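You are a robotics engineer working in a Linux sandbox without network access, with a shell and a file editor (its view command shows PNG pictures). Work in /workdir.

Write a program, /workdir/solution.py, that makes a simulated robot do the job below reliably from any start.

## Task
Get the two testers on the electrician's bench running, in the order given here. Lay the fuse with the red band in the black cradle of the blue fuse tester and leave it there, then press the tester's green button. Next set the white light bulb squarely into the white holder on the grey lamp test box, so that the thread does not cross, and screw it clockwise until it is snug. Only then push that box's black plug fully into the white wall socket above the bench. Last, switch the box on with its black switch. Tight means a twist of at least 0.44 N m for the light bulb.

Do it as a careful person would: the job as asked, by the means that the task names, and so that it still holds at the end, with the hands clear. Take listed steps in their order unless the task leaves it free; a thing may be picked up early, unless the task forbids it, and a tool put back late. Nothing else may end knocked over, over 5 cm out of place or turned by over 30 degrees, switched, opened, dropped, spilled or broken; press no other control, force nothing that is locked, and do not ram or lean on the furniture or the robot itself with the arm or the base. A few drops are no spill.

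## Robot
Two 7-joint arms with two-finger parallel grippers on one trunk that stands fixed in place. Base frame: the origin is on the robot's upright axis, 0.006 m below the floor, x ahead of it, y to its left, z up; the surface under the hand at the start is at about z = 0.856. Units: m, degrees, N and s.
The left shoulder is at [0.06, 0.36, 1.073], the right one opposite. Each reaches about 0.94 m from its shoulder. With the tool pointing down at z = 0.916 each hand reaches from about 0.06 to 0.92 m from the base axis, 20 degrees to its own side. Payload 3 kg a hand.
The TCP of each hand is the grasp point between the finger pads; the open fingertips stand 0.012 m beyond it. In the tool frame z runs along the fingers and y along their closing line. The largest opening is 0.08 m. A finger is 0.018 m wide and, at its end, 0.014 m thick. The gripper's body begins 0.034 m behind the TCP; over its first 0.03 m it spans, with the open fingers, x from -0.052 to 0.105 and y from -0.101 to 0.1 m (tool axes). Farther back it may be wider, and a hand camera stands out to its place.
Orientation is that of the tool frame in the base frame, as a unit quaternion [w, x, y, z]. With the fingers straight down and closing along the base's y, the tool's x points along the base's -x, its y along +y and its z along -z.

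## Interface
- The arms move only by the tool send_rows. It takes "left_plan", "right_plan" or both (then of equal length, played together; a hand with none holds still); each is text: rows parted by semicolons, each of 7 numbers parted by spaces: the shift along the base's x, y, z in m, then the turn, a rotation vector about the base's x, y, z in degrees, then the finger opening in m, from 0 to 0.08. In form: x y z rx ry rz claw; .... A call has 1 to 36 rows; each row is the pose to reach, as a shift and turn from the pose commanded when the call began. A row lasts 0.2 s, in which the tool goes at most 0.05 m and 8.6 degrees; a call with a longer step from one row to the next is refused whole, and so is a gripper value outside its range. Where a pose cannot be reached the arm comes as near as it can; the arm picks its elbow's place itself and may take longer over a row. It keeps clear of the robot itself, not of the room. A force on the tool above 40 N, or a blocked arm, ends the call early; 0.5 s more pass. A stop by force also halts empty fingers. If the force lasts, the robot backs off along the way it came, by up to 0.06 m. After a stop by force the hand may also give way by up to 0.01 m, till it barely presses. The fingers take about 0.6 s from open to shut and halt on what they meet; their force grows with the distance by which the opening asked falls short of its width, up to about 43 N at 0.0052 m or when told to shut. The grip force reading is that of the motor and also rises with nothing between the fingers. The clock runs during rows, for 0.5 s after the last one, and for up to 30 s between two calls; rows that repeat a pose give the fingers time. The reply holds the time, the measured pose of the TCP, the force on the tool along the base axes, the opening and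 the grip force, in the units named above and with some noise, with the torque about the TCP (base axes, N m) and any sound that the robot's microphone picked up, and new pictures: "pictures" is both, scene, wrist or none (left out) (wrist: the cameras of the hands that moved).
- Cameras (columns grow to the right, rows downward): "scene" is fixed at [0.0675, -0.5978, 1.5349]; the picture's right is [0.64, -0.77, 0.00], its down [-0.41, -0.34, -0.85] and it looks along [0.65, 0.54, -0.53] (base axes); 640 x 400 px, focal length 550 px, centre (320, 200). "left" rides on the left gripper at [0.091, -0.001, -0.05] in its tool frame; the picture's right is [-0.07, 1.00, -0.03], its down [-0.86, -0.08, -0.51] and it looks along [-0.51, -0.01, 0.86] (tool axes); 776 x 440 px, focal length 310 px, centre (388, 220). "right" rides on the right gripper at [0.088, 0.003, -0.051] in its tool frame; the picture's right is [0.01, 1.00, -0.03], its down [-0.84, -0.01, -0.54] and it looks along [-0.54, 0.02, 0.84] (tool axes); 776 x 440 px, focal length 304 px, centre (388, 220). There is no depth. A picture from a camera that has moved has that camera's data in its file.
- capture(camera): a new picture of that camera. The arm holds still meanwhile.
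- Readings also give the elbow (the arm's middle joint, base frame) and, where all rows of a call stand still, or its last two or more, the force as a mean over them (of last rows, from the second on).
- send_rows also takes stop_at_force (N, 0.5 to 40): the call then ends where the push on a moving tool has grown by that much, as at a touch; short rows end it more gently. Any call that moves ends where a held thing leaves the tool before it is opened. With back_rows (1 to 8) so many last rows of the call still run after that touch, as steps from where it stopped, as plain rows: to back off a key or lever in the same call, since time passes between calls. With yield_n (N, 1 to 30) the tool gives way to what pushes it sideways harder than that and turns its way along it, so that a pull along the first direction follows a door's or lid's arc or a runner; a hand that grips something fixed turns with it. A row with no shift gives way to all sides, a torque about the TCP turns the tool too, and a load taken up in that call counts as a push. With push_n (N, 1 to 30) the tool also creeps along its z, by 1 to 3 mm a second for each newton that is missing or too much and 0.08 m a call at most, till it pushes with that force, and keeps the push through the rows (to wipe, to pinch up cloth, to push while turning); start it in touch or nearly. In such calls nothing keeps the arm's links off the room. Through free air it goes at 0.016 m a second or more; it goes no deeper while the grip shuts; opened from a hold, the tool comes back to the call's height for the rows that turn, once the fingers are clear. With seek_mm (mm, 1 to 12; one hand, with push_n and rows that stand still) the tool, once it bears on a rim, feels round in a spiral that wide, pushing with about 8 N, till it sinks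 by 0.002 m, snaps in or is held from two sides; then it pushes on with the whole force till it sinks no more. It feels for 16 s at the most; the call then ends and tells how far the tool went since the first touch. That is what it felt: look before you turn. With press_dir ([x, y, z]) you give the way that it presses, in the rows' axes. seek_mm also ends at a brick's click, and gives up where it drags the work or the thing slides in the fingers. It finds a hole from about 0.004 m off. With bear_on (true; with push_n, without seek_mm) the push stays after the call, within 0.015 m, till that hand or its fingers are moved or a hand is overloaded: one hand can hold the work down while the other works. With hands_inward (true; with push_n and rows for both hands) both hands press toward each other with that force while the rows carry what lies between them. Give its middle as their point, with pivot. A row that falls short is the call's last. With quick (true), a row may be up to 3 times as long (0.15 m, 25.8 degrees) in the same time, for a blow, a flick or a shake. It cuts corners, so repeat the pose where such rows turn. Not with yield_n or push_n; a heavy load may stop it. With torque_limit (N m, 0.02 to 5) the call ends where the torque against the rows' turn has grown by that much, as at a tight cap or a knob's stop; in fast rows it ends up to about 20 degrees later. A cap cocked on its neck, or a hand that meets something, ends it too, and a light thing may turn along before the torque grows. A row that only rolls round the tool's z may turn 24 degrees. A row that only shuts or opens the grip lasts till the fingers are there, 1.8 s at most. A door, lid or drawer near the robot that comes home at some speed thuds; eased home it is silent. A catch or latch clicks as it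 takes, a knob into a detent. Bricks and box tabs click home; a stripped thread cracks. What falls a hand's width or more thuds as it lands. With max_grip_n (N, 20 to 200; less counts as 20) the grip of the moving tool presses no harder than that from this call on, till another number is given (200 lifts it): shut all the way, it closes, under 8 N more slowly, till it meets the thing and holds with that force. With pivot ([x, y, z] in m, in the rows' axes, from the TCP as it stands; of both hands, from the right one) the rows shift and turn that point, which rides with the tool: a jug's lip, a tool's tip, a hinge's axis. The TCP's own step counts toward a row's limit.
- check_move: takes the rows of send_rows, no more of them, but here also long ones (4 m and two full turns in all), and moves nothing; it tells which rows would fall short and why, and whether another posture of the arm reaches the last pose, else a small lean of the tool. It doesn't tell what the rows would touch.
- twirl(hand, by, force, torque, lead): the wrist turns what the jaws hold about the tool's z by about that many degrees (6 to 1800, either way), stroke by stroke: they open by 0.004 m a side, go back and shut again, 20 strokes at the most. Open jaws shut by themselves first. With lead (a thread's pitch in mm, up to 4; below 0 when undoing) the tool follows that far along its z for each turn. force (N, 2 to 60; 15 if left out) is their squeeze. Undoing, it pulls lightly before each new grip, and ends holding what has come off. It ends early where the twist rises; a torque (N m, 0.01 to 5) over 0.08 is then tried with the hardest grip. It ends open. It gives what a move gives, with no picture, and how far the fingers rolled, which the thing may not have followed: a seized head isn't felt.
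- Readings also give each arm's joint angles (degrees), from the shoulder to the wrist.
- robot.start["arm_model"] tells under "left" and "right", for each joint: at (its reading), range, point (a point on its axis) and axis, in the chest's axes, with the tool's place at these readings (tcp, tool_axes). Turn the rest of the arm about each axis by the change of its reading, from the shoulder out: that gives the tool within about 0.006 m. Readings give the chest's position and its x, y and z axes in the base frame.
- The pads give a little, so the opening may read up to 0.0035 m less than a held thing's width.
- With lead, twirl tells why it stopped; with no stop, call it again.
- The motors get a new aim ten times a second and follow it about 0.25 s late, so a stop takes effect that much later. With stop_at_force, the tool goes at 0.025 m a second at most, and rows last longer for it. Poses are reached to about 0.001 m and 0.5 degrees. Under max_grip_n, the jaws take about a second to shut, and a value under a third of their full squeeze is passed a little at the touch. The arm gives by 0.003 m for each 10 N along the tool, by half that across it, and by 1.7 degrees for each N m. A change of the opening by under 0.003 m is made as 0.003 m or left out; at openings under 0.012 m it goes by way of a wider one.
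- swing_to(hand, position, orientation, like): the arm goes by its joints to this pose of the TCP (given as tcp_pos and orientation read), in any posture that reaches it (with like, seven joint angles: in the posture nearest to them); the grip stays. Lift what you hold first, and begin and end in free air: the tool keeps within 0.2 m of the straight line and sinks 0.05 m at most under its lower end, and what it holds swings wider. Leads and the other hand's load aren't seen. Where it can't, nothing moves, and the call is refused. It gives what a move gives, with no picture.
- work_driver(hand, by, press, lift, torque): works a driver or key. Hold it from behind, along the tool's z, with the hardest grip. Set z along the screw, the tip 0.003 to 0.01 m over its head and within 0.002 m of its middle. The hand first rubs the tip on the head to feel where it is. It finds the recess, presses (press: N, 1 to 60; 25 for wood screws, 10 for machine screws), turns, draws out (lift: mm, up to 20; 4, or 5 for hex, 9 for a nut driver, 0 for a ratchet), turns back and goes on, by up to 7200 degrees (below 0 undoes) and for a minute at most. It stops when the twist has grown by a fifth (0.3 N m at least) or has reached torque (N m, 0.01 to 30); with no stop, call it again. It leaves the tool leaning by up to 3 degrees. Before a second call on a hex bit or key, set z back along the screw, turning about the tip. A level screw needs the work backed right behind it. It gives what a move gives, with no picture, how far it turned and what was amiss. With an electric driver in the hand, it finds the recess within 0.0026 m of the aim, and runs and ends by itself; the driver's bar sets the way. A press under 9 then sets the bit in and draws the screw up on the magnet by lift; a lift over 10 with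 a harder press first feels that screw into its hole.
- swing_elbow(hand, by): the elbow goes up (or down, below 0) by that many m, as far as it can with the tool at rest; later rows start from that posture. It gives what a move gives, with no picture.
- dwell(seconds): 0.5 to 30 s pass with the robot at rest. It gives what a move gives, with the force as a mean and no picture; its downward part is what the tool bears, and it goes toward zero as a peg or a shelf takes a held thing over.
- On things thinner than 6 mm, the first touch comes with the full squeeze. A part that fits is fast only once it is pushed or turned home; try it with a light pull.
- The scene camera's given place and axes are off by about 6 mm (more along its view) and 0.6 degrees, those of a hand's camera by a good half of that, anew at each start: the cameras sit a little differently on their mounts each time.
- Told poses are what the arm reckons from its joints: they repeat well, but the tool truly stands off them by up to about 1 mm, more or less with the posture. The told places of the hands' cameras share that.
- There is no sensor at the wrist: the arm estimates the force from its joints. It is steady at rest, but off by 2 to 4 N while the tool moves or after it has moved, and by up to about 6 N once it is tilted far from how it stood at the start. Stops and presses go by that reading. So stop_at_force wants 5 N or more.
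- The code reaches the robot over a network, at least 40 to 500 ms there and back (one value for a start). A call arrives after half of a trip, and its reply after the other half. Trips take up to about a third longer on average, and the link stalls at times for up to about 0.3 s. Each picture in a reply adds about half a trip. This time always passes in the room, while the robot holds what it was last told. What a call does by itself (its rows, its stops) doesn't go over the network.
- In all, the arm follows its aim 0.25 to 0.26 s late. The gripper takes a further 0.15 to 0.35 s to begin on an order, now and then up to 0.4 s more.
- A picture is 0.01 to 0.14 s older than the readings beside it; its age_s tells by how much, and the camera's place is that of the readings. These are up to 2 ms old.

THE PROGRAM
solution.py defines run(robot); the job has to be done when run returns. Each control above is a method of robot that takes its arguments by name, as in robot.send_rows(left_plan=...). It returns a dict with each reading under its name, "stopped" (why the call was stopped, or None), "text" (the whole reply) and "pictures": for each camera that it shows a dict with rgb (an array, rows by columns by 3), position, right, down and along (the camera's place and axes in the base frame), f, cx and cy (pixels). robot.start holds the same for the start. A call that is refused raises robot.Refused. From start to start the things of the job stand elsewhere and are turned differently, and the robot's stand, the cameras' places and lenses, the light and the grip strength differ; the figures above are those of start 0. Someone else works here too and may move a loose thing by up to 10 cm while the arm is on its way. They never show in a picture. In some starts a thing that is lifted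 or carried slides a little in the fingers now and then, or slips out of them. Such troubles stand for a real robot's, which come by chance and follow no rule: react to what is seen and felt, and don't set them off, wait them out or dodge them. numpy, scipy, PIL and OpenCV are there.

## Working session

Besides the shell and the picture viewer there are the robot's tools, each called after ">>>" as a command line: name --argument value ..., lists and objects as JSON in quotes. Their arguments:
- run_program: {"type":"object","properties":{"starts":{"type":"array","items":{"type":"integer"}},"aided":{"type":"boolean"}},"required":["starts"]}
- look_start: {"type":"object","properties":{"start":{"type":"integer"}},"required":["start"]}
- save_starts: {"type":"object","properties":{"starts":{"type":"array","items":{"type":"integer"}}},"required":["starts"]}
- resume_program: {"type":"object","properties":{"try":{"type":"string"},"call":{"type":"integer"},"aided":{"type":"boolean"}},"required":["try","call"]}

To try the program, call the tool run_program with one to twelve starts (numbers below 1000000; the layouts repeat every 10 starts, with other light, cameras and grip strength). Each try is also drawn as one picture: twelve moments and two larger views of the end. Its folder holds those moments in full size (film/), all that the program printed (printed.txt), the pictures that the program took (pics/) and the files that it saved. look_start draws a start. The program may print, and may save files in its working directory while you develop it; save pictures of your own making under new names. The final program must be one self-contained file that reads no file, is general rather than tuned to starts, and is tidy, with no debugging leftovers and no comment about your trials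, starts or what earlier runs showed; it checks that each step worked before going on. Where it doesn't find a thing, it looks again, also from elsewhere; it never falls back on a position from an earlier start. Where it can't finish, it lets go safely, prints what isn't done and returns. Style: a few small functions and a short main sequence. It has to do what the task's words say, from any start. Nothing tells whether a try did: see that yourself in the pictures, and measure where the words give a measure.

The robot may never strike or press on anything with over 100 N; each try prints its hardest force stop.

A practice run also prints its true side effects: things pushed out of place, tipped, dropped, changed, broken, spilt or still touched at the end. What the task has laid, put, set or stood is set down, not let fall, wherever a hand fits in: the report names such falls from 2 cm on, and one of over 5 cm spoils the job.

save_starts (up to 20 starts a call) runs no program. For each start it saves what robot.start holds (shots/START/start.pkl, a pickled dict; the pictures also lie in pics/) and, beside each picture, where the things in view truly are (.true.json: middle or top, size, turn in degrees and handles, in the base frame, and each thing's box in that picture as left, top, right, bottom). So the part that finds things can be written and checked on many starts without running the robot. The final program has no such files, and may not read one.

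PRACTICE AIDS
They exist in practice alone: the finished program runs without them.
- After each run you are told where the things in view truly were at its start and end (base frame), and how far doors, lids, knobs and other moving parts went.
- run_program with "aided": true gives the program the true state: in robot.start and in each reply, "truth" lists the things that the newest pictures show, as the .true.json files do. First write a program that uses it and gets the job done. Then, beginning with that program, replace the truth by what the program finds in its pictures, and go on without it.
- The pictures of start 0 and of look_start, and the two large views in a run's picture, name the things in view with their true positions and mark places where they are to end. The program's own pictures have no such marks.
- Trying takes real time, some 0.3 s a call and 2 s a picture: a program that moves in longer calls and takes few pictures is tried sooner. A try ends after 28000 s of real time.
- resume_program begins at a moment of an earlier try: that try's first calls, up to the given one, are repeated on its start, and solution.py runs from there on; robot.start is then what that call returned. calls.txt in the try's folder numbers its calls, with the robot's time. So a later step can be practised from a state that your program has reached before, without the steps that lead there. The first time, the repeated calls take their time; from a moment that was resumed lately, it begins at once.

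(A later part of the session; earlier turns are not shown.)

```bash
cd /workdir && cat dev/src/e_steps.py dev/plan.py dev/dbg.py dev/dbg2.py dev/nofuse.py dev/sub.py dev/lg
```

```text
# ---------------------------------------------------------------- the steps

SNUG = 0.68  # N m: the twist that is asked for, and the noise of its reading on top


def find_the_bench(bench):
    """Draw both hands back, check their cameras and find the wall socket, from which the room is laid out."""
    def lookout(arm, y):
        return shift(y=y) @ rest_pose(arm) @ turn(*arm.random.uniform(-1, 1, 3) * (0, 5, 12))

    views = []
    for arm in (bench.idle, bench.arm):
        arm.move(lookout(arm, 0))
        arm.calibrate()
    for y in (-0.12, 0.05, 0.22):
        bench.arm.move(lookout(bench.arm, y))
        views.append(bench.arm.look())
    match = SOCKET.fit(views, SOCKET.guesses(views, shift(z=0.856), (0.6, -1), (1.2, 0.2)))
    if not match:
        raise Failed("the wall socket is nowhere to be seen")
    bench.frames[SOCKET], bench.ground = match.frame, raised(match.frame, -0.17)
    bench.notice([BOX, BULB, PLUG], views, place(bench.ground), 0.6)
    bench.survey(BOX, BULB, PLUG)
    bench.ground = raised(bench.locate(SOCKET, 35, 3), -0.17)


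def ways_to_cradle(tester):
    return [Option(0, [raised(tester @ CRADLE @ turn(z=end), up) for up in (0.03, 0.009)]) for end in (0, 180)]


def lay_the_fuse(bench):
    def in_cradle():
        fuse = bench.locate(FUSE, beside=(BLUE_FUSE, YELLOW_FUSE))
        return np.all(np.abs(place(inverse(bench.frames[TESTER] @ CRADLE) @ fuse)) < (0.007, 0.011, 0.006))

    arm, errand = bench.use("left"), Errand(FUSE, FUSE_GRIPS, ways_to_cradle(bench.locate(TESTER)))
    if in_cradle():
        return
    make_way(bench, errand, BULB, BULB_GRIPS, partial(open_places, thing=BULB))
    insert(bench, TESTER, raised(errand.fetch(bench)[-1], -0.009), 0.012)
    arm.move(raised(arm.aim, 0.001))
    let_go(bench)
    if not in_cradle():
        raise Failed("the fuse does not lie in the cradle")


def press_the_button(bench):
    if not press(bench, TESTER, UPRIGHT, [0], (10, 20, 32), "click"):
        raise Failed("the button does not click")


def ways_to_holder(box):
    """Ways to lower the bulb into the holder and to turn it there by a stroke."""
    return [Option(60 / stroke, box @ HOLDER @ turn(z=side) @ [shift(z=0.03), UPRIGHT, turn(z=-stroke)])
            for side, stroke in product(range(0, 360, 30), (70, 50, 35))]


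def twist(arm, start, end, press):
    """Grip the bulb, press it down and turn it toward a pose till it resists; return by how many degrees."""
    arm.move(start)
    arm.grip(0)
    arm.move(raised(start, -press))
    arm.play(line([arm.aim, raised(end, -press - 0.001)], degrees=2), torque_limit=SNUG)
    turned = length(difference(start, arm.tool)[1])
    arm.grip(0.074)
    return turned


def screw(bench, start, end):
    """Turn the bulb in strokes till it resists from the start of one. Pressing keeps the box from turning along."""
    for _ in range(20):
        turned = twist(bench.arm, start, end, 0.006 if bench.screwed else 0.001)
        bench.screwed += turned
        if turned < 7:
            break
    else:
        raise Failed("the bulb does not get snug")
    if bench.screwed < 140:
        while bench.screwed > -30:
            bench.screwed -= max(10, twist(bench.arm, end, start, -0.001))
        bench.screwed = 0
        raise Failed("the bulb's thread was crossed")


def fit_the_bulb(bench):
    arm, ways = bench.use("right"), ways_to_holder(bench.locate(BOX))
    bulb = bench.locate(BULB, 15)
    if bulb[2, 2] > 0.95:
        bench.frames[BULB] = pose(place(bulb))
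    if bench.screwed:
        _, start, end = bench.begin([Option(way.cost, [way.poses[1] @ hold @ shift(z=-0.07), *way.poses[1:] @ hold])
                                     for way in ways for hold in (lean(0, 20), lean(0, 40), lean(0, 60))], BULB).poses
    else:
        _, seat, turned = Errand(BULB, BULB_GRIPS, ways).fetch(bench)
        insert(bench, BOX, seat, 0.006)
        bulb = bench.frames[BULB] = pose(place(arm.aim @ inverse(arm.load[1])))
        arm.load, start, end = None, arm.aim, bulb @ inverse(seat) @ turned @ inverse(bulb) @ arm.aim
    screw(bench, start, end)
    withdraw(bench, BULB)


def plug_places(bench):
    return [plug for plug in open_places(bench, PLUG, 0.14, 90) if bench.cord_strain(plug) < 0]


def fetch_the_plug(bench):
    """Bring the plug before the socket; the box or the plug is shifted first only if there is no other way."""
    errand = Errand(PLUG, SIDE_GRIPS, [Option(0, bench.frames[SOCKET] @ PLUGGED @ [shift(z=0.028), shift(z=0.005)])])
    if not bench.allows(errand.plan):
        shove_the_box(bench, errand.plan_plainly)
        bench.locate(PLUG, 10, 3)
        for give in (0, 0.012, -0.012):  # the box slides at a touch, so the hand may pass this much closer to the bulb
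            bulb = pose(give * bench.ground[:3, 1]) @ bench.frames[BOX] @ HOLDER
            if bench.allows(errand.plan, {BULB: bulb}):
                bench.frames[BULB] = bulb
                break
    errand.grips = PLUG_GRIPS
    make_way(bench, errand, PLUG, PLUG_GRIPS, plug_places, [shift(z=-0.006) @ turn(x=-45), turn(z=8), turn(z=-8)])
    errand.fetch(bench)


def rock_home(arm):
    """Rock the plug on its pins under a firm push, wider each time, till it snaps in."""
    for degrees in (2.5, 4):
        if "snap" not in arm.sounds:
            pins = arm.aim @ inverse(arm.load[1]) @ shift(z=-0.02)
            tilts = [*lathe([(degrees, 0)] * 2, 12), (0, 0, 0)]
            arm.push([pins @ turn(*tilt) @ inverse(pins) @ arm.aim for tilt in tilts], -pins[:3, 2])


def plug_in(bench):
    def proud():
        """By how much the plug stands out of the socket."""
        plug = inverse(bench.frames[SOCKET] @ PLUGGED) @ bench.locate(PLUG, 25, 3)
        return plug[2, 3] if length(place(plug)) < 0.02 else np.inf

    if proud() == np.inf:
        fetch_the_plug(bench)
        bench.arm.sounds = ""
        insert(bench, SOCKET, bench.frames[SOCKET] @ PLUGGED, 0.01, seek_mm=6)
        rock_home(bench.arm)
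        let_go(bench)
    if "snap" not in bench.arm.sounds or proud() > 0.003:
        if proud() < np.inf:
            press(bench, PLUG, shift(z=0.012), (-20, 20), [38], "snap")
        if proud() > 0.003:
            raise Failed("the plug is not fully in")


def ways_to_switch(box):
    """Ways to pinch the lever and raise it by turning the hand about its pivot."""
    ways = []
    for pitch, roll, twist in product(range(15, 56, 5), (0, 180), (0, -15, 15)):
        pinch = turn(x=25) @ shift(y=-0.025) @ turn(y=twist) @ turn(x=-25) @ lean(90, pitch, roll)
        poses = [pinch @ shift(z=-0.05), *(turn(x=-up) @ pinch for up in range(0, 37, 9))]
        poses.append(shift(y=-0.04, z=0.01) @ poses[-1])
        ways.append(Option(abs(pitch - 40) / 40 + abs(twist) / 10, box @ SWITCH @ poses, 0.03))
    return ways


def plan_switching(bench):
    bench.arm.choose(ways_to_switch(bench.frames[BOX]), bench.blocks(), margin=bench.margin, patience=0)


def switch_on(bench):
    def lit():
        bulb = place(bench.frames[BOX] @ HOLDER)
        return any(view.glows(bulb) for view in bench.look_at(bulb, 0.25, 20, 2, BULB))

    if lit():
        return
    bench.locate(BOX, 20)
    if not bench.allows(plan_switching):
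        shove_the_box(bench, plan_switching)
    way = bench.begin(ways_to_switch(bench.frames[BOX]))
    bench.arm.feel(way.poses[1], 8)
    bench.arm.grip(0)
    bench.arm.move(*way.poses[2:-1], step=0.003, degrees=4)
    bench.arm.grip(way.opening)
    bench.arm.move(way.poses[-1], step=0.01)
    if not lit():
        raise Failed("the bulb does not light")


def persist(step, bench, attempts=5):
    """Try a step till it works; return what went wrong last if it never does."""
    for _ in range(attempts):
        try:
            recover(bench)
            return step(bench)
        except bench.mishaps as error:
            trouble = error
    return trouble


STEPS = [find_the_bench, lay_the_fuse, press_the_button, fit_the_bulb, plug_in, switch_on]


def run(robot):
    bench = Bench(robot)
    for number, step in enumerate(STEPS):
        trouble = persist(step, bench)
        if trouble:
            print(f"Not done, as {trouble}:", ", ".join(left.__name__.replace("_", " ") for left in STEPS[number:]))
            break
    persist(Bench.park, bench)
"""offline planner test: python3 dev/plan.py STEP[,STEP] START|rN ...   (kinematic fake robot, true frames)"""
import sys,time; sys.path.insert(0,'/workdir/dev')
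import os; os.environ['OMP_NUM_THREADS']=os.environ['OPENBLAS_NUM_THREADS']='1'
from common import *
for _f in ('a','b','bb','c','d','e'): exec(open(glob.glob('/workdir/dev/src/%s_*'%_f)[0]).read())
def layouts():
    if os.path.exists('/workdir/dev/layouts.pkl'): return pickle.load(open('/workdir/dev/layouts.pkl','rb'))
    out={}
    for d in glob.glob('/workdir/runs/015*'):
        T=pickle.load(open(d+'/log.pkl','rb'))[-1]['truth']; t=T['lamp test box socket']
        G=pose(t['centre'])@turn(z=t['yaw']+90)@shift(-.011,0,-.17); z=G[2,3]; F={}
        t=T['red fuse']; F['FUSE']=pose(t['centre'])@turn(z=t['yaw'])
        for c in('blue','yellow'): t=T[c+' fuse']; F[c.upper()+'_FUSE']=pose(t['centre'])@turn(z=t['yaw'])
        t=T['fuse cradle']; F['TESTER']=pose(t['top'])@turn(z=t['yaw']+90)@shift(.085,-.046,.008)
        t=T['light bulb']; F['BULB']=shift(*t['centre'][:2],z+.08)
        t=T['lamp test box']; F['BOX']=pose(t['centre'])@turn(z=t['yaw'])@shift(-.04,0,.0475)
        t=T['lamp test box plug']; F['PLUG']=pose(t['centre'])@turn(z=t['yaw'])@shift(z=.0095)
        out[int(d.split('start')[1])%10]={k:inverse(G)@v for k,v in F.items()}
    pickle.dump(out,open('/workdir/dev/layouts.pkl','wb')); return out
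LAY=layouts()
LAY[3]['PLUG']=shift(-.035,.063,.029)@turn(z=118)@turn(x=-12)@turn(y=-4); LAY[4]['PLUG']=LAY[4]['PLUG']@turn(x=21); LAY[7]['PLUG']=LAY[7]['PLUG']@turn(y=-10)
def case(name):
    if name[0]!='r':
        t=truth(name)['lamp test box socket']; F=dict(LAY[int(name)%10])
        return pose(t['centre'])@turn(z=t['yaw']+90)@shift(-.011,0,-.17),F
    r=np.random.default_rng(int(name[1:])); u=r.uniform; yaw=u(-7,7)
    G=shift(u(.79,.92)+yaw*.008,u(-.47,-.36)+yaw*.016,u(.84,.865))@turn(z=yaw); F=dict(LAY[r.integers(10)])
    while True:
        B=shift(u(-.21,-.07),u(.03,.33),.095)@turn(z=u(-180,180) if os.environ.get('ANY') else u(-185,15))@shift(-.04); c=apply(B,lattice((-.06,-.07,0),(.14,.07,0)))
        if c[:,0].max()>.035 or c[:,0].min()<-.315 or c[:,1].max()>.44: continue
        bl=[(B,*MM*np.array(BOX.bulk[0]))]; ex=apply(B,(.14,0,-.064))
        P=shift(u(-.24,-.02) if u()<.5 else u(-.045,-.02),u(-.2,.3),.031)@turn(z=u(-180,180))@turn(x=r.choice([0,0,u(-20,20)]))
        if clearance(balls([place(P)]),bl)<.045 or not .08<length(place(P)-ex)<.32: continue
        U=shift(u(-.3,-.05),u(-.1,.45),.08)
        if clearance(balls([place(U)-(0,0,.03)]),bl)<.06 or length(place(U-P)[:2])<.09: continue
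        F.update(BOX=B,PLUG=P,BULB=U); return G,F
class Fake:
    class Refused(Exception): pass
    def __init__(s):
        s.start=load(0); s.r={k:v for k,v in s.start.items() if k!='pictures'}; s.n=0
        s.ch={d:Chain(s.start['arm_model'][d],pose(s.start['chest position'])) for d in('left','right')}; s.cmd={d:s.ch[d].forward([np.radians(s.r[d+'_joint angles'])])[7,0] for d in s.ch}
        for d in s.ch: s.put(d,np.radians(s.r[d+'_joint angles']))
        s.start=dict(s.r)
    def put(s,d,q,stopped=None):
        T=s.ch[d].forward([q])[7,0]; x,y,z,w=Rotation.from_matrix(T[:3,:3]).as_quat(); s.n+=1
        s.r.update({d+'_joint angles':np.degrees(q),d+'_tcp_pos':place(T),d+'_orientation':[w,x,y,z],'stopped':stopped,'heard':'click snap'}); return s.r
    def swing_to(s,hand,position,orientation,like): s.cmd[hand]=s.ch[hand].forward([np.radians(like)])[7,0]; return s.put(hand,np.radians(like))
    def send_rows(s,**k):
        d='left' if 'left_plan' in k else 'right'; q=np.radians(s.r[d+'_joint angles']); C=s.cmd[d]
        for row in k[d+'_plan'].split(';'):
            v=np.array(row.split(),float); s.cmd[d]=pose(place(C)+v[:3],(turn(*v[3:6])@C)[:3,:3]); (n,),ok=s.ch[d].solve(s.cmd[d],q[None])
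            if not ok.all(): say('SHORT')
            else: q=n
        s.r[d+'_gripper_width']=v[6] or s.w
        return s.put(d,q)
class Done(Exception): pass
OUT=[]
def say(*a): OUT.append(' '.join(map(str,a)))
class V:
    def __init__(s,arm): s.camera=arm.tool@pose(CAMERA)
    def glows(s,m): return any("o30" in o for o in OUT)
Arm.look=lambda a:V(a)
def _tool(T): return '%.0f/%.0f/%+.1f'%(heading(T[:,2]) if T[2,2]>-.999 else heading(-T[:,0]),angle(T[:3,2],(0,0,-1)),T[2,0])
_choose=Arm.choose
def choose(arm,options,blocks,*a,**k):
    t=time.time(); options=list(options); o,q=_choose(arm,options,blocks,*a,**k)
    if len(o.poses)>1 and not k.get('from_here') and 'patience' not in k and not arm.load: say('[c%.1f %s>%s gap%s o%.0f %.0fs]'%(o.cost,_tool(o.poses[1]),_tool([*o.poses,*o.later][-1]),'/'.join('%.0f'%(1000*hand_clearance(line([P[0],*P]),o.opening,blocks)) for P in(o.poses,o.later) if len(P)),1000*o.opening,time.time()-t)); LAST.append((arm,o,q,blocks))
    return o,q
Arm.choose=choose; LAST=[]
_route=Arm.route
def route(arm,goal,lack):
    n=[0,1]; t=time.time()
    def l(s,r): n[:]=n[0]+1,r; return lack(s,r)
    try: S=_route(arm,goal,l)
    except Blocked: say('NOROUTE',np.degrees([arm.joints,goal]).round().astype(int).tolist()); raise
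    if n[0]>400 or arm.load: say('<%s%d r%.2f s%d d%.0f %.0fs>'%('L' if arm.load else '',*n,len(S),np.abs(goal-arm.joints).sum(),time.time()-t))
    return S
Arm.route=route
TRUE={}
def _fit(thing,views,guesses): return Match(100,.9,TRUE[thing])
Thing.fit=_fit; Thing.guesses=lambda t,*a:[TRUE[t]]
Bench.confirm=lambda b,t,v:b.frames[t]
def check_load(arm): return Match(99,1,arm.tool@inverse(arm.load[1])),None
def insert(*a,**k): raise Done
_let=let_go
def let_go(bench):
    arm=bench.arm; t=arm.load[0]; F=arm.tool@inverse(arm.load[1]); F[2,3]=bench.ground[2,3]+t.rests[0][0]; arm.move(F@arm.load[1])
    if t is BOX and length(place(F-TRUE[t]))>.06: R=inverse(TRUE[t])@TRUE[PLUG]; R[0,3]+=.04; TRUE[PLUG]=F@R@shift(z=-.007)@turn(x=-45)
    TRUE[t]=F; F=inverse(bench.ground)@F; say('put',t.name,place(F)[:2].round(2),'%.0f'%heading(F[:,0])); _let(bench)
_feel=Arm.feel
def feel(arm,goal,force,*a):
    if force==15 and abs(goal[2,3]-arm.aim[2,3])<.002 and length(place(goal-arm.aim))>.015:
        d=place(goal-arm.aim); r=(place(arm.aim)-apply(TRUE[BOX],(.04,0,0)))*(1,1,0); w=np.degrees(np.cross(r,d)[2]/(.11**2+r@r))
        M=pose(place(goal))@turn(z=w)@pose(-place(arm.aim)); say('shove %.0fdeg'%w,place(inverse(TRUE[BOX])@arm.aim).round(2)[:2],(TRUE[BOX][:3,:3].T@d).round(3)[:2])
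        for t in(BOX,BULB): TRUE[t]=M@TRUE[t]
    return _feel(arm,goal,force,*a)
Arm.feel=feel
def everything(b):
    r=b.arm.robot; b.locate(SOCKET,35,3); b.park(); say('first',r.n)
    for f,w,t,F in((fit_the_bulb,.057,BULB,TRUE[BOX]@HOLDER),(plug_in,.04,PLUG,TRUE[SOCKET]@PLUGGED)):
        r.w=w
        try: f(b)
        except Done: b.arm.load=None; withdraw(b,t); TRUE[t]=b.frames[t]=F
    r.w=.013; switch_on(b)
def test(name,step):
    G,F=case(name); robot=Fake(); b=Bench(robot); b.ground=G; OUT.clear(); LAST.clear()
    TRUE.update({globals()[k]:G@v for k,v in F.items()}); TRUE[SOCKET]=G@shift(z=.17)
    if step in('plug','switch'): TRUE[BULB]=TRUE[BOX]@HOLDER
    if step=='switch': TRUE[PLUG]=TRUE[SOCKET]@PLUGGED
    r=np.random.default_rng(abs(int(name.lstrip('r'))))
    if step=='lying': h,t=BULB.rests[1+r.integers(12)]; TRUE[BULB]=raised(pose(place(TRUE[BULB])),h-.08)@t
    if step.startswith('moved'):
        r=np.random.default_rng([int(name.lstrip('r')),int(step[5:])]); step='fuse'; b.frames=dict(TRUE); bl=b.blocks(FUSE,'bench')
        while True:
            M=pose(apply(turn(z=r.uniform(0,360)),(r.uniform(.04,.1),0,0)))@TRUE[FUSE]@turn(z=r.uniform(-40,40))
            if clearance(balls(apply(M,lattice((-.025,-.009,0),(.025,.009,0),.01))),bl)>.008 and (inverse(G)@M)[0,3]>-.56: break
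        TRUE[FUSE]=M; M=inverse(G)@M; say('fuse',place(M)[:2].round(3),'%.0f'%heading(M[:,0]))
    b.frames=dict(TRUE); robot.w=dict(fuse=.0155,bulb=.057,lying=.057,plug=.04,switch=.013,button=0,room=.04,all=.04)[step]
    for a in(b.arm,b.idle): a.move(rest_pose(a))
    if step=='button': b.use('left')
    f=dict(fuse=lay_the_fuse,button=press_the_button,bulb=fit_the_bulb,lying=fit_the_bulb,plug=plug_in,switch=switch_on,all=everything)[step]
    def g(b):
        try: f(b)
        except Failed as e: say('FAILED:',e); raise
    t=time.time()
    try: ok=not persist(g,b,int(os.environ.get('A',1)))
    except Done: ok=True
    d=lambda k:'%s(%.2f,%.2f,%.0f)'%(k.lower(),*place(F[k])[:2],heading(F[k][:,0]))
    print('ok ' if ok else 'BAD',name,step,*(map(d,('BOX','PLUG','BULB')) if not ok or os.environ.get('V') else ()),*OUT,'calls',robot.n,'%.0fs'%(time.time()-t),flush=True); return b
if __name__=='__main__':
    for step in sys.argv[1].split(','):
        for n in sys.argv[2:]: test(n,step)

# ---- debug hooks (development only)
import pickle, builtins, time
np.set_printoptions(precision=4,suppress=True,linewidth=200)
LOG=[]; TRUTH={}
def log(*a):
    with open('log.txt','a') as f: builtins.print(*a,file=f)
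class Spy:
    def __init__(s,robot):
        s.r=robot; s.start=robot.start; s.Refused=robot.Refused; s.n=0; s.last=robot.start; s.tag=''
        s.truth(robot.start)
        if 'arm_model' not in s.start: s.start['arm_model']=pickle.load(open('/workdir/shots/0/start.pkl','rb'))['arm_model']
        for c,p in robot.start.get('pictures',{}).items(): s.keep(c,p)
    def truth(s,r):
        for t in r.get('truth') or []: TRUTH[t['name']]=t
    def keep(s,c,p):
        e=dict(p); e.update(side=c,tag=f'{s.n} {s.tag}',truth=dict(TRUTH),reply={k:v for k,v in s.last.items() if k not in('pictures','truth','text')}); LOG.append(e)
    def __getattr__(s,name):
        def call(**kw):
            s.n+=1
            try: r=getattr(s.r,name)(**kw)
            except s.Refused as e: log(s.n,name,'REFUSED',e,kw if name!='send_rows' else ''); raise
            s.truth(r)
            if 't' in r: s.last=r
            for c,p in r.get('pictures',{}).items(): s.keep(c,p); log(f'.{s.n} picture {len(LOG)-1}')
            if 't' in r:
                side=kw.get('hand') or ('left' if 'left_plan' in kw else 'right')
                q=np.array(r[side+'_joint angles'])
                lim={k:v for k,v in kw.items() if k not in('left_plan','right_plan','hand','position','orientation','like')}
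                log(('!' if r['stopped'] or r.get('heard') else '.')+str(s.n),name,side[0],'t',r['t'],r[side+'_tcp_pos'],'F',r[side+'_contact_force'],'M',r[side+'_moment'],'w',r[side+'_gripper_width'],'q',q.round().astype(int).tolist(),
                    'dq %.1f'%np.abs(q-kw['like']).max() if 'like' in kw else '',lim or '',r.get('heard',''),(r['stopped'] or '')[:130])
            return r
        return call
_run=run
def run(robot):
    global SPY
    SPY=Spy(robot); t=time.process_time()
    try: _run(SPY)
    finally:
        pickle.dump(LOG,open('log.pkl','wb')); log('cpu',round(time.process_time()-t),'pictures',len(LOG))

# ---- more debug hooks: errors against the truth
def _true(name):
    T=TRUTH
    try:
        if name.endswith(' fuse'): t=T[name]; return np.array(t['centre']),t
        if name=='fuse tester': t=T['fuse cradle']; return apply(pose(t['top'])@turn(z=t['yaw']+90),(.085,-.046,.008)),t
        if name=='bulb': t=T['light bulb']; return np.array(t['centre']),t
        if name=='lamp test box': t=T['lamp test box']; return apply(pose(t['centre'])@turn(z=t['yaw']),(-.04,0,.0475)),t
        if name=='plug': t=T['lamp test box plug']; return np.array(t['centre']),t
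        if name=='wall socket': t=T['lamp test box socket']; return apply(pose(t['centre'])@turn(z=t['yaw']+90),(-.011,0,0)),t
    except KeyError: pass
    return None,None
def _err(thing,F):
    p,t=_true(thing.name); c=apply(F,{'bulb':(0,0,-.0265),'plug':(0,0,-.0095)}.get(thing.name,(0,0,0)))
    s='yaw %.0f tilt %.1f'%(heading(F[:,0]),angle(F[:3,2],(0,0,1)))
    return f'{c.round(3)} {s}' if p is None else f'err {((c-p)*1000).round(1)} {s} (true {t["yaw"]:.0f} {t.get("tilt")})'
FITS=[]; _last=[None]
def _wrap(owner,name,after=None,before=None):
    f=owner[name] if isinstance(owner,dict) else getattr(owner,name)
    def g(*a,**k):
        if before: before(*a,**k)
        r=f(*a,**k)
        if after: after(r,*a,**k)
        return r
    g.__name__=f.__name__; g.__doc__=f.__doc__
    if isinstance(owner,dict): owner[name]=g
    else: setattr(owner,name,g)
_G=globals()
def _m(): m=_last[0]; return 'sup %.2f ev %.0f'%(m.support,m.evidence)
def _note(kind,thing,F,n=1):
    FITS.append((kind,thing.name,F,[(len(LOG)-n+i,_cams[len(LOG)-n+i]) for i in range(n)])); log(f'#{len(FITS)-1} [{SPY.n}]',kind,thing.name,_m(),_err(thing,F))
_cams={}
def _tool(T): return 'head %.0f lean %.0f xz %.1f'%(heading(T[:,2]) if T[2,2]>-.999 else heading(-T[:,0]),angle(T[:3,2],(0,0,-1)),T[2,0])
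_wrap(Arm,'picture',lambda v,a:_cams.__setitem__(len(LOG)-1,v.camera))
_wrap(Shape,'fit',lambda r,*a,**k:_last.__setitem__(0,r))
_wrap(_G,'best_of',lambda r,*a:_last.__setitem__(0,r))
_wrap(Arm,'calibrate',lambda r,a:log('# calib',a.side,_m(),(place(a.mount_error)*1000).round(1)))
_wrap(Thing,'fit',lambda r,t,v,g:_note('fit',t,r.frame,len(v)))
_confirm=Bench.confirm
def _c(b,t,v):
    try: return _confirm(b,t,v)
    finally: _note('confirm',t,_last[0].frame)
Bench.confirm=_c
_grip=[None]
def _held(r,arm):
    t,grip=arm.load[0],_grip[0]; _last[0]=r[0]
    _note('held',t,_last[0].frame); mv,sp=difference(inverse(grip),inverse(arm.tool)@_last[0].frame); log('#    slide',(mv*1000).round(1),sp.round(1),'w',arm.width)
_wrap(_G,'check_load',_held,lambda arm:_grip.__setitem__(0,arm.load[1]))
_wrap(_G,'twist',lambda r,*a:log('# twisted %.0f'%r))
def _glow(r,v,m):
    l=v.sample(v.project(m+lathe([(0.014,-0.005),(0.014,0.012)]))[None])[0]@LIGHT; l=l[np.isfinite(l)]; log('# glows',r,len(l),'%.2f %.3f'%(l.mean(),l.std()/l.mean()))
_wrap(View,'glows',_glow)
def _chosen(r,arm,options,blocks,*a,**k):
    o=r[0]
    if len(o.poses)>1 and 'patience' not in k: log('# chose','cost %.1f'%o.cost,_tool(o.poses[1]),'->',_tool([*o.poses,*o.later][-1]),'gap',*('%.0f'%(1000*hand_clearance(line([P[0],*P]),o.opening,blocks)) for P in(o.poses,o.later) if len(P)),'open %.3f'%o.opening)
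_wrap(Arm,'choose',_chosen)
for _n in ('find_the_bench','lay_the_fuse','press_the_button','fit_the_bulb','make_room_at_the_box','set_down','plug_in','switch_on'):
    if _n in _G: _wrap(_G,_n,before=lambda *a,_n=_n,**k:(log('##',_n,'call',SPY.n,'cpu %.0f'%time.process_time()),setattr(SPY,'tag',_n)))
STEPS=[_G[s.__name__] for s in STEPS]
_route=Arm.route
def _r(arm,goal,lack):
    n=[0,1]
    def l(s,r): n[:]=n[0]+1,r; return lack(s,r)
    S=_route(arm,goal,l)
    if n[0]>600: log('# route',n[0],'rigour %.2f'%n[1],len(S))
    return S
Arm.route=_r
_quiet=[0]
_wrap(Bench,'allows',lambda r,*a:(_quiet.__setitem__(0,0),log('. allows',r)),lambda *a:_quiet.__setitem__(0,1))
_wrap(Failed,'__init__',before=lambda s,*a:_quiet[0] or log('#! FAILED',*a))
_run2=run
def run(robot):
    try: _run2(robot)
    finally: pickle.dump(FITS,open('fits.pkl','wb'))

STEPS=[s for s in STEPS if s not in (lay_the_fuse,press_the_button)]

def sub(f,a,b):
    import glob
    p,=glob.glob('/workdir/dev/src/'+f+'_*'); s=open(p).read(); assert s.count(a)==1,(f,a,s.count(a)); open(p,'w').write(s.replace(a,b))
def redef(f,name,text):
    """replace a top-level def or a method (text given with its indentation)"""
    import glob,re
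    p,=glob.glob('/workdir/dev/src/'+f+'_*'); s=open(p).read()
    m,=re.finditer(r'^( *)def %s\('%name,s,re.M); ind=len(m.group(1))
    e=re.compile(r'\n+(?= {0,%d}\S)|\n*\Z'%ind).search(s,m.end())
    open(p,'w').write(s[:m.start()]+text.strip('\n')+s[e.start():] if text else s[:m.start()]+s[e.end():])
#!/bin/bash
# usage: [A=from-pattern] dev/lg RUNPREFIX [grep pattern]
for d in /workdir/runs/$1*; do echo "=== ${d##*/}"; sed -n "/${A:-.}/,\$p" $d/log.txt | grep -E "${2:-^[^.]}" | sed 's/ q \[[^]]*\]//; s/send_rows //; s/  */ /g; s/lamp test //; s/stopped in row.*//; s/stop_at_//; s/head //g; s/ lean /\//g; s/ xz /\//g; s/\[ /[/g; s/ \]/]/g' | cut -c1-${W:-150}; done
```

```bash
cd /workdir && cat dev/src/b_vision.py dev/src/bb_things.py; cat dev/replay.py
```

```text
# ---------------------------------------------------------------- vision

LIGHT, RED, BLUE = np.eye(3)
FINGER_TIP = lattice((-0.009, 0, -0.012), (0.009, 0.014, 0.012))
FINGER_ROOT = lattice((-0.01, 0.008, -0.04), (0.01, 0.026, -0.02))


def fingers(opening, shape):
    one = shape + (0, opening / 2, 0)
    return [one, one * (1, -1, 1)]


def blur(picture, width):
    return cv2.GaussianBlur(picture, (0, 0), width)


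class View:
    """A picture as three tints: brightness, red against green, and blue against yellow."""

    def __init__(self, picture, camera):
        self.camera, self.focal = camera, picture["f"]
        self.centre = np.array([picture["cx"], picture["cy"]]) - 0.5
        red, green, blue = np.moveaxis(picture["rgb"] / np.median(picture["rgb"][::4, ::4], axis=(0, 1)), 2, 0)
        light = (red + green + blue) / 3
        colours = np.dstack([red - green, blue - (red + green) / 2]) / (light[..., None] + 0.15)
        self.tints = np.float32(np.dstack([blur(2 * np.sqrt(light), 0.6), blur(colours, 1)]))

    def project(self, points):
        local = apply(inverse(self.camera), points)
        return self.centre + self.focal * local[..., :2] / np.maximum(local[..., 2:], 0.01)

    def sample(self, pixels):
        """The tints at an n x m array of pixels; NaN where nothing is seen."""
        if pixels.size == 0:
            return np.zeros((*pixels.shape[:2], 3))
        return cv2.remap(self.tints, np.float32(pixels), None, cv2.INTER_LINEAR, borderValue=(np.nan,) * 3)

    def glows(self, middle):
        """Whether the glass round a place is bright and without any shading."""
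        light = self.sample(self.project(middle + lathe([(0.014, -0.005), (0.014, 0.012)]))[None])[0] @ LIGHT
        light = light[np.isfinite(light)]
        return len(light) > 20 and light.mean() > 2.3 and light.std() < 0.01 * light.mean()

    def hide(self, points):
        cv2.fillConvexPoly(self.tints, cv2.convexHull(np.int32(self.project(points))), (np.nan,) * 3)


def part(points, tint, spacing=0.002, bare=lambda normal: True):
    """Samples along the edges of a convex part that stands out from its surround by the tint.

    A sample holds its place, the edge's direction, the normals of the faces on either side
    (zero for a face that isn't bare), the tint and a weight.
    """
    hull, samples = ConvexHull(points), []
    normals = np.array([normal * bare(normal) for normal in hull.equations[:, :3]])
    for face, corner in product(np.flatnonzero(normals.any(1)), range(3)):
        inner, start, end = points[np.roll(hull.simplices[face], -corner)]
        normal, beyond = normals[face], normals[hull.neighbors[face, corner]]
        if normal @ beyond < 0.9999:
            along = (end - start) * np.sign(np.cross(end - start, normal) @ (start - inner))
            count = int(length(along) / spacing) + 1
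            samples += [np.r_[start + (end - start) * (n + 0.5) / count, along, normal, beyond, tint,
                              length(along) / spacing / count] for n in range(count)]
    return np.array(samples)


class Match(namedtuple("Match", "evidence support frame")):
    """A fitted frame, with the sum and the share of its outline that lies on edges; true if convincing."""

    def __bool__(self):
        return bool(self.support > 0.45 and self.evidence > 12)


def best_of(matches):
    return max(matches, key=lambda match: match.evidence)


class Shape:
    """A thing's looks: its parts, and the convex body that hides those behind it (if plain, also those before it)."""

    def __init__(self, body, main, *parts, plain=False):
        self.planes = ConvexHull(body).equations + (0, 0, 0, 0.0005)
        self.main, self.samples, self.plain = main, np.vstack([main, *parts]), plain

    def outline(self, eye, samples):
        """Those samples that show on an outline from a place, and the directions out of it."""
        sight = eye - samples[:, :3]
        front, beyond = (np.einsum("ij,ij->i", samples[:, n:n + 3], sight) > 0 for n in (6, 9))
        samples = samples[front & ~beyond]
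        start, end = (points @ self.planes[:, :3].T + self.planes[:, 3] for points in (samples[:, :3], eye))
        crossing = start / (start - end + 1e-12)
        enters = np.where(start > end, crossing, -1 if self.plain else 0).max(1)
        samples = samples[enters >= np.where(start > end, 1, crossing).min(1)]
        outward = np.cross(samples[:, :3] - eye, samples[:, 3:6])
        return samples, outward / length(outward)[:, None]

    def edges(self, frame, view, reach):
        """Look for edges up to reach pixels beside the outline.

        Gives for each sample: how its outline moves with the six freedoms of the frame,
        the edge's offset, the edge's strength (0 to 1) and the sample's weight.
        """
        camera = inverse(frame) @ view.camera
        samples, outward = self.outline(place(camera), self.samples)
        points, rays = samples[:, :3], samples[:, :3] - place(camera)
        outward /= length(outward @ camera[:3, :2])[:, None]
        motion = outward * (view.focal / (rays @ camera[:3, 2]))[:, None]
        steps = np.arange(-reach - 1.5, reach + 1.6, 0.5)
        pixels = view.project(apply(frame, points))[:, None] + steps[:, None] * (outward @ camera[:3, :2])[:, None]
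        profiles = np.sum(view.sample(pixels) * samples[:, None, 12:15], 2)
        seen = np.isfinite(profiles[:, np.abs(steps) <= 2]).all(1)
        drops = profiles[seen, :-4] - profiles[seen, 4:]
        before, drop, after, steps = drops[:, :-2], drops[:, 1:-1], drops[:, 2:], steps[3:-3]
        peaks = np.where((drop > before) & (drop >= after), np.maximum(drop, 0), 0)
        offsets = steps + np.where(peaks > 0, (after - before) / (8 * drop - 4 * before - 4 * after + 1e-6), 0)
        best = np.arange(len(drop)), np.argmax(np.tanh(peaks / 2) / (1 + (steps / reach) ** 2), 1)
        return np.c_[motion, np.cross(points, motion)][seen], offsets[best], np.minimum(peaks[best], 1), samples[seen, 15]

    def fit(self, frame, views, slack, widest=8, axes=np.eye(3)):
        """Move the frame till the outline lies on edges; slack (mm, degrees) is its freedom along the axes."""
        modes, moved = np.kron(np.eye(2), axes) * np.r_[np.divide(slack[:3], 1000), np.radians(slack[3:])], np.zeros(6)
        for reach in np.geomspace(max(widest, 8), 2, 7).round():
            motion, offsets, strengths, weights = map(
                np.concatenate, zip(*(self.edges(frame, view, reach) for view in views)))
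            motion, step = motion @ modes, np.zeros(6)
            for scale in (reach, reach / 2, reach / 3):
                trust = weights * strengths / (1 + ((offsets - motion @ step) / scale) ** 2) ** 2 / 2
                step = np.linalg.solve((motion.T * trust) @ motion + np.eye(6), (motion.T * trust) @ offsets - moved)
            moved, step = moved + step, modes @ step
            frame = frame @ shift(*step[:3]) @ turn(*np.degrees(step[3:]))
        agreement = weights @ (strengths / (1 + offsets ** 4))
        return Match(agreement - 0.35 * weights.sum(), agreement / (weights.sum() + 10), frame)


@dataclass(eq=False)
class Thing:
    name: str
    shape: Shape
    grain: float  # the step of a search for it
    rests: list  # the heights and turns in which it may lie
    slack: tuple  # how far it may be off such a rest, in mm and degrees
    bulk: list  # the corners of blocks that enclose it, in mm

    def surface(self):
        return balls(np.vstack([lattice(*MM * np.array(corners), 0.03) for corners in self.bulk]))

    def contrast(self, frame, view, offsets):
        """How well the main part stands out from its surround, with the frame shifted by each offset."""
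        samples, outward = self.shape.outline(place(inverse(frame) @ view.camera), self.shape.main)
        if len(samples) == 0:
            return np.zeros(len(offsets))
        spread = np.searchsorted(np.cumsum(samples[:, 15]), np.linspace(0, 0.95, 20) * samples[:, 15].sum())
        inside, outside = (view.sample(view.project(offsets[:, None] + apply(frame, probes[spread])))
                           for probes in (samples[:, :3] + way * self.grain * outward for way in (-1, 1)))
        steps = np.tanh((inside - outside) @ samples[0, 12:15] / 2)
        return np.where(np.isfinite(steps), steps, 0.3).mean(1)

    def guesses(self, views, ground, low, high):
        """The likeliest frames within a rectangle on the ground frame."""
        offsets = lattice((-0.06, -0.06, 0), (0.06, 0.06, 0), self.grain)
        for height, turned in self.rests:
            frames = [ground @ pose(middle) @ turned for middle in lattice((*low, height), (*high, height), 0.115)]
            scores = np.array([sum(self.contrast(frame, view, offsets) for view in views) for frame in frames])
            for tile in np.argsort(-scores.max(1))[:2 + len(frames) // 20]:
                yield pose(offsets[scores[tile].argmax()]) @ frames[tile]

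    def fit(self, views, guesses):
        """The best match that one of the guessed frames leads to, whichever way round."""
        matches = []
        for frame in guesses:
            scale = max(view.focal / length(place(frame - view.camera)) for view in views)
            matches.append(self.shape.fit(frame, views, self.slack, 1.5 * self.grain * scale))
        frames = [match.frame for match in sorted(matches, key=lambda match: -match.evidence)[:4]]
        frames += [frames[0] @ turn(z=yaw) for yaw in (90, 180, 270)]
        return best_of(self.shape.fit(frame, views, self.slack) for frame in frames)

    def fit_in_hand(self, view, tool, grip):
        """The match between the fingers: as it was gripped, unless it clearly has slid or pivoted since."""
        def likelihood(match):
            slide, pivot = difference(tool, match.frame @ grip)
            return match.support + match.evidence / 200 - 10 * length(slide) - length(pivot) / 130

        fit = partial(self.shape.fit, views=[view], axes=grip[:3, :3])
        changes = product(lattice((-0.007, 0, -0.007), (0.007, 0, 0.007), 0.007), range(-28, 29, 14))
        stayed = fit(tool @ inverse(grip), slack=(1, 0.5, 1, 0.3, 0.5, 0.3))
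        moved = max((fit(tool @ pose(slide) @ turn(y=pivot) @ inverse(grip), slack=(4, 1.5, 4, 3, 5, 3), widest=20)
                     for slide, pivot in changes), key=likelihood)
        return moved if likelihood(moved) > likelihood(stayed) + 0.12 else stayed


# ---------------------------------------------------------------- the things (sizes in mm)

MM = 0.001
UPRIGHT = np.eye(4)


def rod(radius, start, end, frame=UPRIGHT, sides=24):
    return MM * apply(frame, lathe([(radius, start), (radius, end)], sides))


def slab(low, high):
    return lattice(MM * np.array(low), MM * np.array(high))


def pads_shape():
    profile = ((-8, -5.4), (10.2, -5.4), (10.2, 9), (0, 12), (-8, 11.5))
    pads = fingers(0.08, MM * np.array([(x, y, z) for y in (0, 8.4) for x, z in profile]))
    return Shape(pads[0], *(part(pad, -8 * LIGHT) for pad in pads))


def fuse_shape(colour):
    def side(normal):
        return abs(normal[0]) < 0.5

    band, white, core = (rod(radius, -end, end, turn(y=90), 8) for radius, end in ((9.4, 3.2), (9.1, 14.9), (9, 23)))
    whole = MM * apply(turn(y=90), lathe([(7.8, -25), (9.3, -23), (9.3, 23), (7.8, 25)], 8))
    return Shape(core, part(band, colour, 0.001, side), part(white, 8 * LIGHT, 0.003, side), part(whole, 25 * BLUE, 0.003))


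def tester_shape():
    case = MM * rounded((-124, -19, -50), (33, 111, -9), 8)
    brass = (slab((-101.5, y, -5.5), (-68.5, y + 17.7, -5.3)) for y in (17.15, 57.15))
    return Shape(case, part(case, 4 * BLUE, 0.005), part(rod(9, -6, -1, shift(-1.5)), -5 * RED - 2 * BLUE),
                 part(slab((-15, 24, -8), (15, 94.4, -7.8)), 4 * LIGHT),
                 *(part(contact, 3 * LIGHT - 3 * BLUE) for contact in brass))


def bulb_shape():
    glass = MM * lathe([(14, -55.5), (29.5, -19.9), (30.2, -0.9), (21.5, 18.2), (9.5, 25)])
    return Shape(glass, part(glass, 6 * LIGHT + 12 * BLUE), part(rod(13, -79.5, -55.5), -10 * LIGHT))


def box_shape():
    case = MM * rounded((-60, -70, -95), (140, 70, -25), 6.5)
    return Shape(case, part(case, 30 * BLUE, 0.006), part(rod(20, -25, 0), 10 * LIGHT),
                 part(rod(15.1, -0.2, 0), -6 * LIGHT), part(slab((79.4, -71, -75), (100.6, -70, -45)), -10 * LIGHT))


def plug_shape():
    body, outlet = MM * rounded((-18, -20, -12), (18, 20, 12), 6.4), shift(z=1.8) @ turn(x=90)
    return Shape(body, part(body, -8 * LIGHT), part(rod(5.25, 20, 34.3, outlet), -8 * LIGHT, 0.001),
                 part(rod(3, 34.3, 42, outlet), -8 * LIGHT, bare=lambda normal: abs(normal[1]) < 0.5), plain=True)


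def socket_shape():
    plate = slab((0, -41.5, -41.5), (6.9, 41.5, 41.5))
    holes = (rod(2.75, 0, 0.3, shift(y=y, z=-0.4) @ turn(y=90)) for y in (-9.5, 9.5))
    return Shape(plate, part(plate, 8 * LIGHT, 0.004), part(rod(24.1, 0, 0.3, turn(y=90)), 8 * LIGHT, 0.006),
                 *(part(hole, -5 * LIGHT, 0.0006) for hole in holes))


def rests(height, step, tilt=UPRIGHT, span=360):
    return [(height, turn(z=yaw) @ tilt) for yaw in range(0, span, step)]


PADS = pads_shape()
SOCKET = Thing("wall socket", socket_shape(), 0.015, [(0.17, turn(z=yaw)) for yaw in (-10, 0, 10)],
               (30, 30, 15, 0, 0, 10), [((0, -42, -42), (42, 42, 42))])
FUSE, BLUE_FUSE, YELLOW_FUSE = (
    Thing(name + " fuse", fuse_shape(colour), 0.0033, rests(0.009, 30, span=180) + rests(0.051, 30, span=180),
          (10, 10, 4, 0, 3, 20), [((-25, -9, -9), (25, 9, 9))])
    for name, colour in (("red", 4 * RED + 2 * BLUE), ("blue", 3 * BLUE), ("yellow", -3 * BLUE - 2 * RED)))
TESTER = Thing("fuse tester", tester_shape(), 0.015, rests(0.05, 20), (10, 10, 3, 0, 0, 20),
               [((-125, -20, -50), (35, 112, -9)), ((-108, 11, -9), (-62, 81, 1)), ((-10, -10, -9), (10, 10, 0))])
BULB = Thing("bulb", bulb_shape(), 0.008, rests(0.08, 360) + rests(0.153, 360) + rests(0.033, 30, turn(x=78)),
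             (10, 10, 10, 10, 10, 0),
             [((-18, -18, 10), (18, 18, 25)), ((-27, -27, -40), (27, 27, 10)), ((-13, -13, -80), (13, 13, -40))])
BOX = Thing("lamp test box", box_shape(), 0.015, rests(0.095, 15), (10, 10, 3, 0, 0, 20),
            [((-60, -70, -95), (140, 70, -25)), ((-19, -19, -25), (19, 19, 0))])
PLUG = Thing("plug", plug_shape(), 0.007,
             [rest for tilt in (0, 35, -30, -60) for rest in rests(0.031 - abs(tilt) / 8000, 30, turn(x=tilt))]
             + rests(0.17, 360, turn(y=-90) @ turn(z=-90)),
             (10, 10, 3, 10, 10, 20), [((-17, -19, -12), (17, 19, 12)), ((-12, -2, -31), (12, 2, -12))])

CRADLE = shift(-0.085, 0.046, 0.001) @ turn(z=90)  # the fuse's place, from the tester's button
HOLDER = shift(z=0.06)  # the bulb's place before it is turned, from the holder's mouth
SWITCH = shift(0.09, -0.07, -0.06)  # the lever's pivot, from the holder's mouth
CORD = (0.16, 0, -0.07)  # where the cord leaves the box, from the holder's mouth
SLEEVE = (0, -0.05, 0)  # where the cord leaves the plug
CORD_LENGTH = 0.255  # as far as the cord surely reaches between its stiff ends
PLUGGED = shift(-0.012) @ turn(y=-90) @ turn(z=-90)  # the plug's place with its cord down, from the socket


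"""bench state of a run at a fit index, and reasons why options fail"""
import sys; sys.path.insert(0,'/workdir/dev')
import plan
from plan import *
from collections import Counter
def state(run,n):
    d=glob.glob('/workdir/runs/%s*'%run)[0]; F=pickle.load(open(d+'/fits.pkl','rb')); L=pickle.load(open(d+'/log.pkl','rb'))
    TH={t.name:t for t in vars(plan).values() if isinstance(t,Thing)}; b=Bench(Fake())
    for kind,name,fr,V in F[:n+1]:
        if kind=='fit' and 'yellow' not in name and 'blue' not in name: b.frames[TH[name]]=fr
        if kind=='fit' and name=='wall socket': b.ground=raised(fr,-.17)
    r=L[V[-1][0]]['reply']
    for a in(b.arm,b.idle): a.read(r,UPRIGHT)
    TRUE.update(b.frames); return b,F
def names(blocks):
    return [([k for k,c in FURNITURE.items() if np.allclose(c[0],lo)]+[t.name for t in TRUE for c in t.bulk if np.allclose(MM*np.array(c[0]),lo)]+['robot'])[0] for f,lo,hi in blocks]
def reasons(arm,O,blocks,here=False,top=12):
    ex={}; N=names(blocks)
    for o in O:
        path=line([arm.tool if here else o.poses[0],*o.poses]); g=hand_clearance(o.poses,o.opening,blocks)
        if g>-.005: g=hand_clearance(path,o.opening,blocks)
        if g<-.005 and not here: continue
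        key='%s>%s'%(plan._tool(o.poses[1]),plan._tool(o.poses[-1]))
        if g<.003: k='hand %s %.0f'%(N[np.argmin([hand_clearance(path,o.opening,[b]) for b in blocks])],g*1000)
        else:
            S,ok=arm.chain.solve(o.poses[0],SEED_POSTURES); S=[arm.joints] if here else S[ok]
            for n in range(2,len(o.poses)+1):
                P=arm.chain.follow(line([path[0],*o.poses[:n]]),S) if len(S) else []
                if not len(P): break
            if not len(P): k='lost%d'%(n-1) if len(S) else 'unreach'
            else:
                c=np.array([[clearance(arm.chain.limbs(p),[b]) for b in blocks] for p in P]); i=c.min(1).argmax()
                k='%s %d/%d limb %s %.0f gap %.0f'%('OK' if c[i].min()>.005 else 'no',(c.min(1)>.005).sum(),len(P),N[c[i].argmin()],c[i].min()*1000,g*1000)
        ex.setdefault(key,Counter())[k]+=1
    for k,v in sorted(ex.items(),key=lambda e:-sum(s[:2] in('OK','no') for s in e[1]))[:top]: print(' ',k,dict(v.most_common(5)))
def fresh(name):
    G,F=case(name); b=Bench(Fake()); b.ground=G; TRUE.update({vars(plan)[k]:G@v for k,v in F.items()}); TRUE[SOCKET]=G@shift(z=.17); b.frames=dict(TRUE)
    for a in(b.arm,b.idle): a.move(rest_pose(a))
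    return b
def show(b,n,f): f=inverse(b.ground)@f; print(n,place(f).round(3),'yaw %.0f tilt %.0f top->%.0f'%(heading(f[:,0]),angle(f[:3,2],(0,0,1)),heading(f[:,2])))
def perpose(arm,O,blocks,top=10):
    N=names(blocks); R=[]
    for o in O:
        segs=[line([a,a,c]) for a,c in zip(o.poses,o.poses[1:])]; g=[hand_clearance(p,o.opening,blocks) for p in segs]; R.append((min(g),o,g,segs))
    seen=Counter()
    for m,o,g,segs in sorted(R,key=lambda e:-e[0]):
        key='%s>%s'%(plan._tool(o.poses[1]),plan._tool(o.poses[-1])); seen[key]+=1
        if seen[key]>1: continue
        if len(seen)>top: break
        S,ok=arm.chain.solve(o.poses[-1],SEED_POSTURES); L=max([clearance(arm.chain.limbs([s]),blocks) for s in S[ok]],default=-1)
        S,ok=arm.chain.solve(o.poses[0],SEED_POSTURES); L0=max([clearance(arm.chain.limbs([s]),blocks) for s in S[ok]],default=-1)
        print('  c%.1f'%o.cost,key,'limbs %.0f %.0f'%(L0*1000,L*1000),[('%.0f'%(x*1000))+(N[np.argmin([hand_clearance(p,o.opening,[k]) for k in blocks])][:6] if x<.004 else '') for x,p in zip(g,segs)])
def ends(b,grips,lo=-.02):
    e=Errand(PLUG,grips,ways_to_socket,1); bl=b.blocks(PLUG); N=names(bl); home=b.frames[SOCKET]@PLUGGED; seen=set()
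    for g in list(e.free_grips(b))[::-1]:
        k=plan._tool(home@g.hold)
        if k in seen: continue
        seen.add(k); out=[]; m=1
        for T in (g.poses[1],home@shift(z=.005)@g.hold,home@shift(z=.028)@g.hold):
            S,ok=b.arm.chain.solve(T,SEED_POSTURES); c=np.array([[clearance(b.arm.chain.limbs([s]),[x]) for x in bl] for s in S[ok]]); h=[hand_clearance([T],.05,[x]) for x in bl]; m=min(m,*h)
            out.append('%.0f %s '%(1000*min(h),N[np.argmin(h)][:6])+('/ %.0f %s'%(1000*c.min(1).max(),N[c[c.min(1).argmax()].argmin()][:6]) if ok.any() else 'unreach'))
        if m>lo: print('  ',plan._tool(g.poses[1]),k,out)
```

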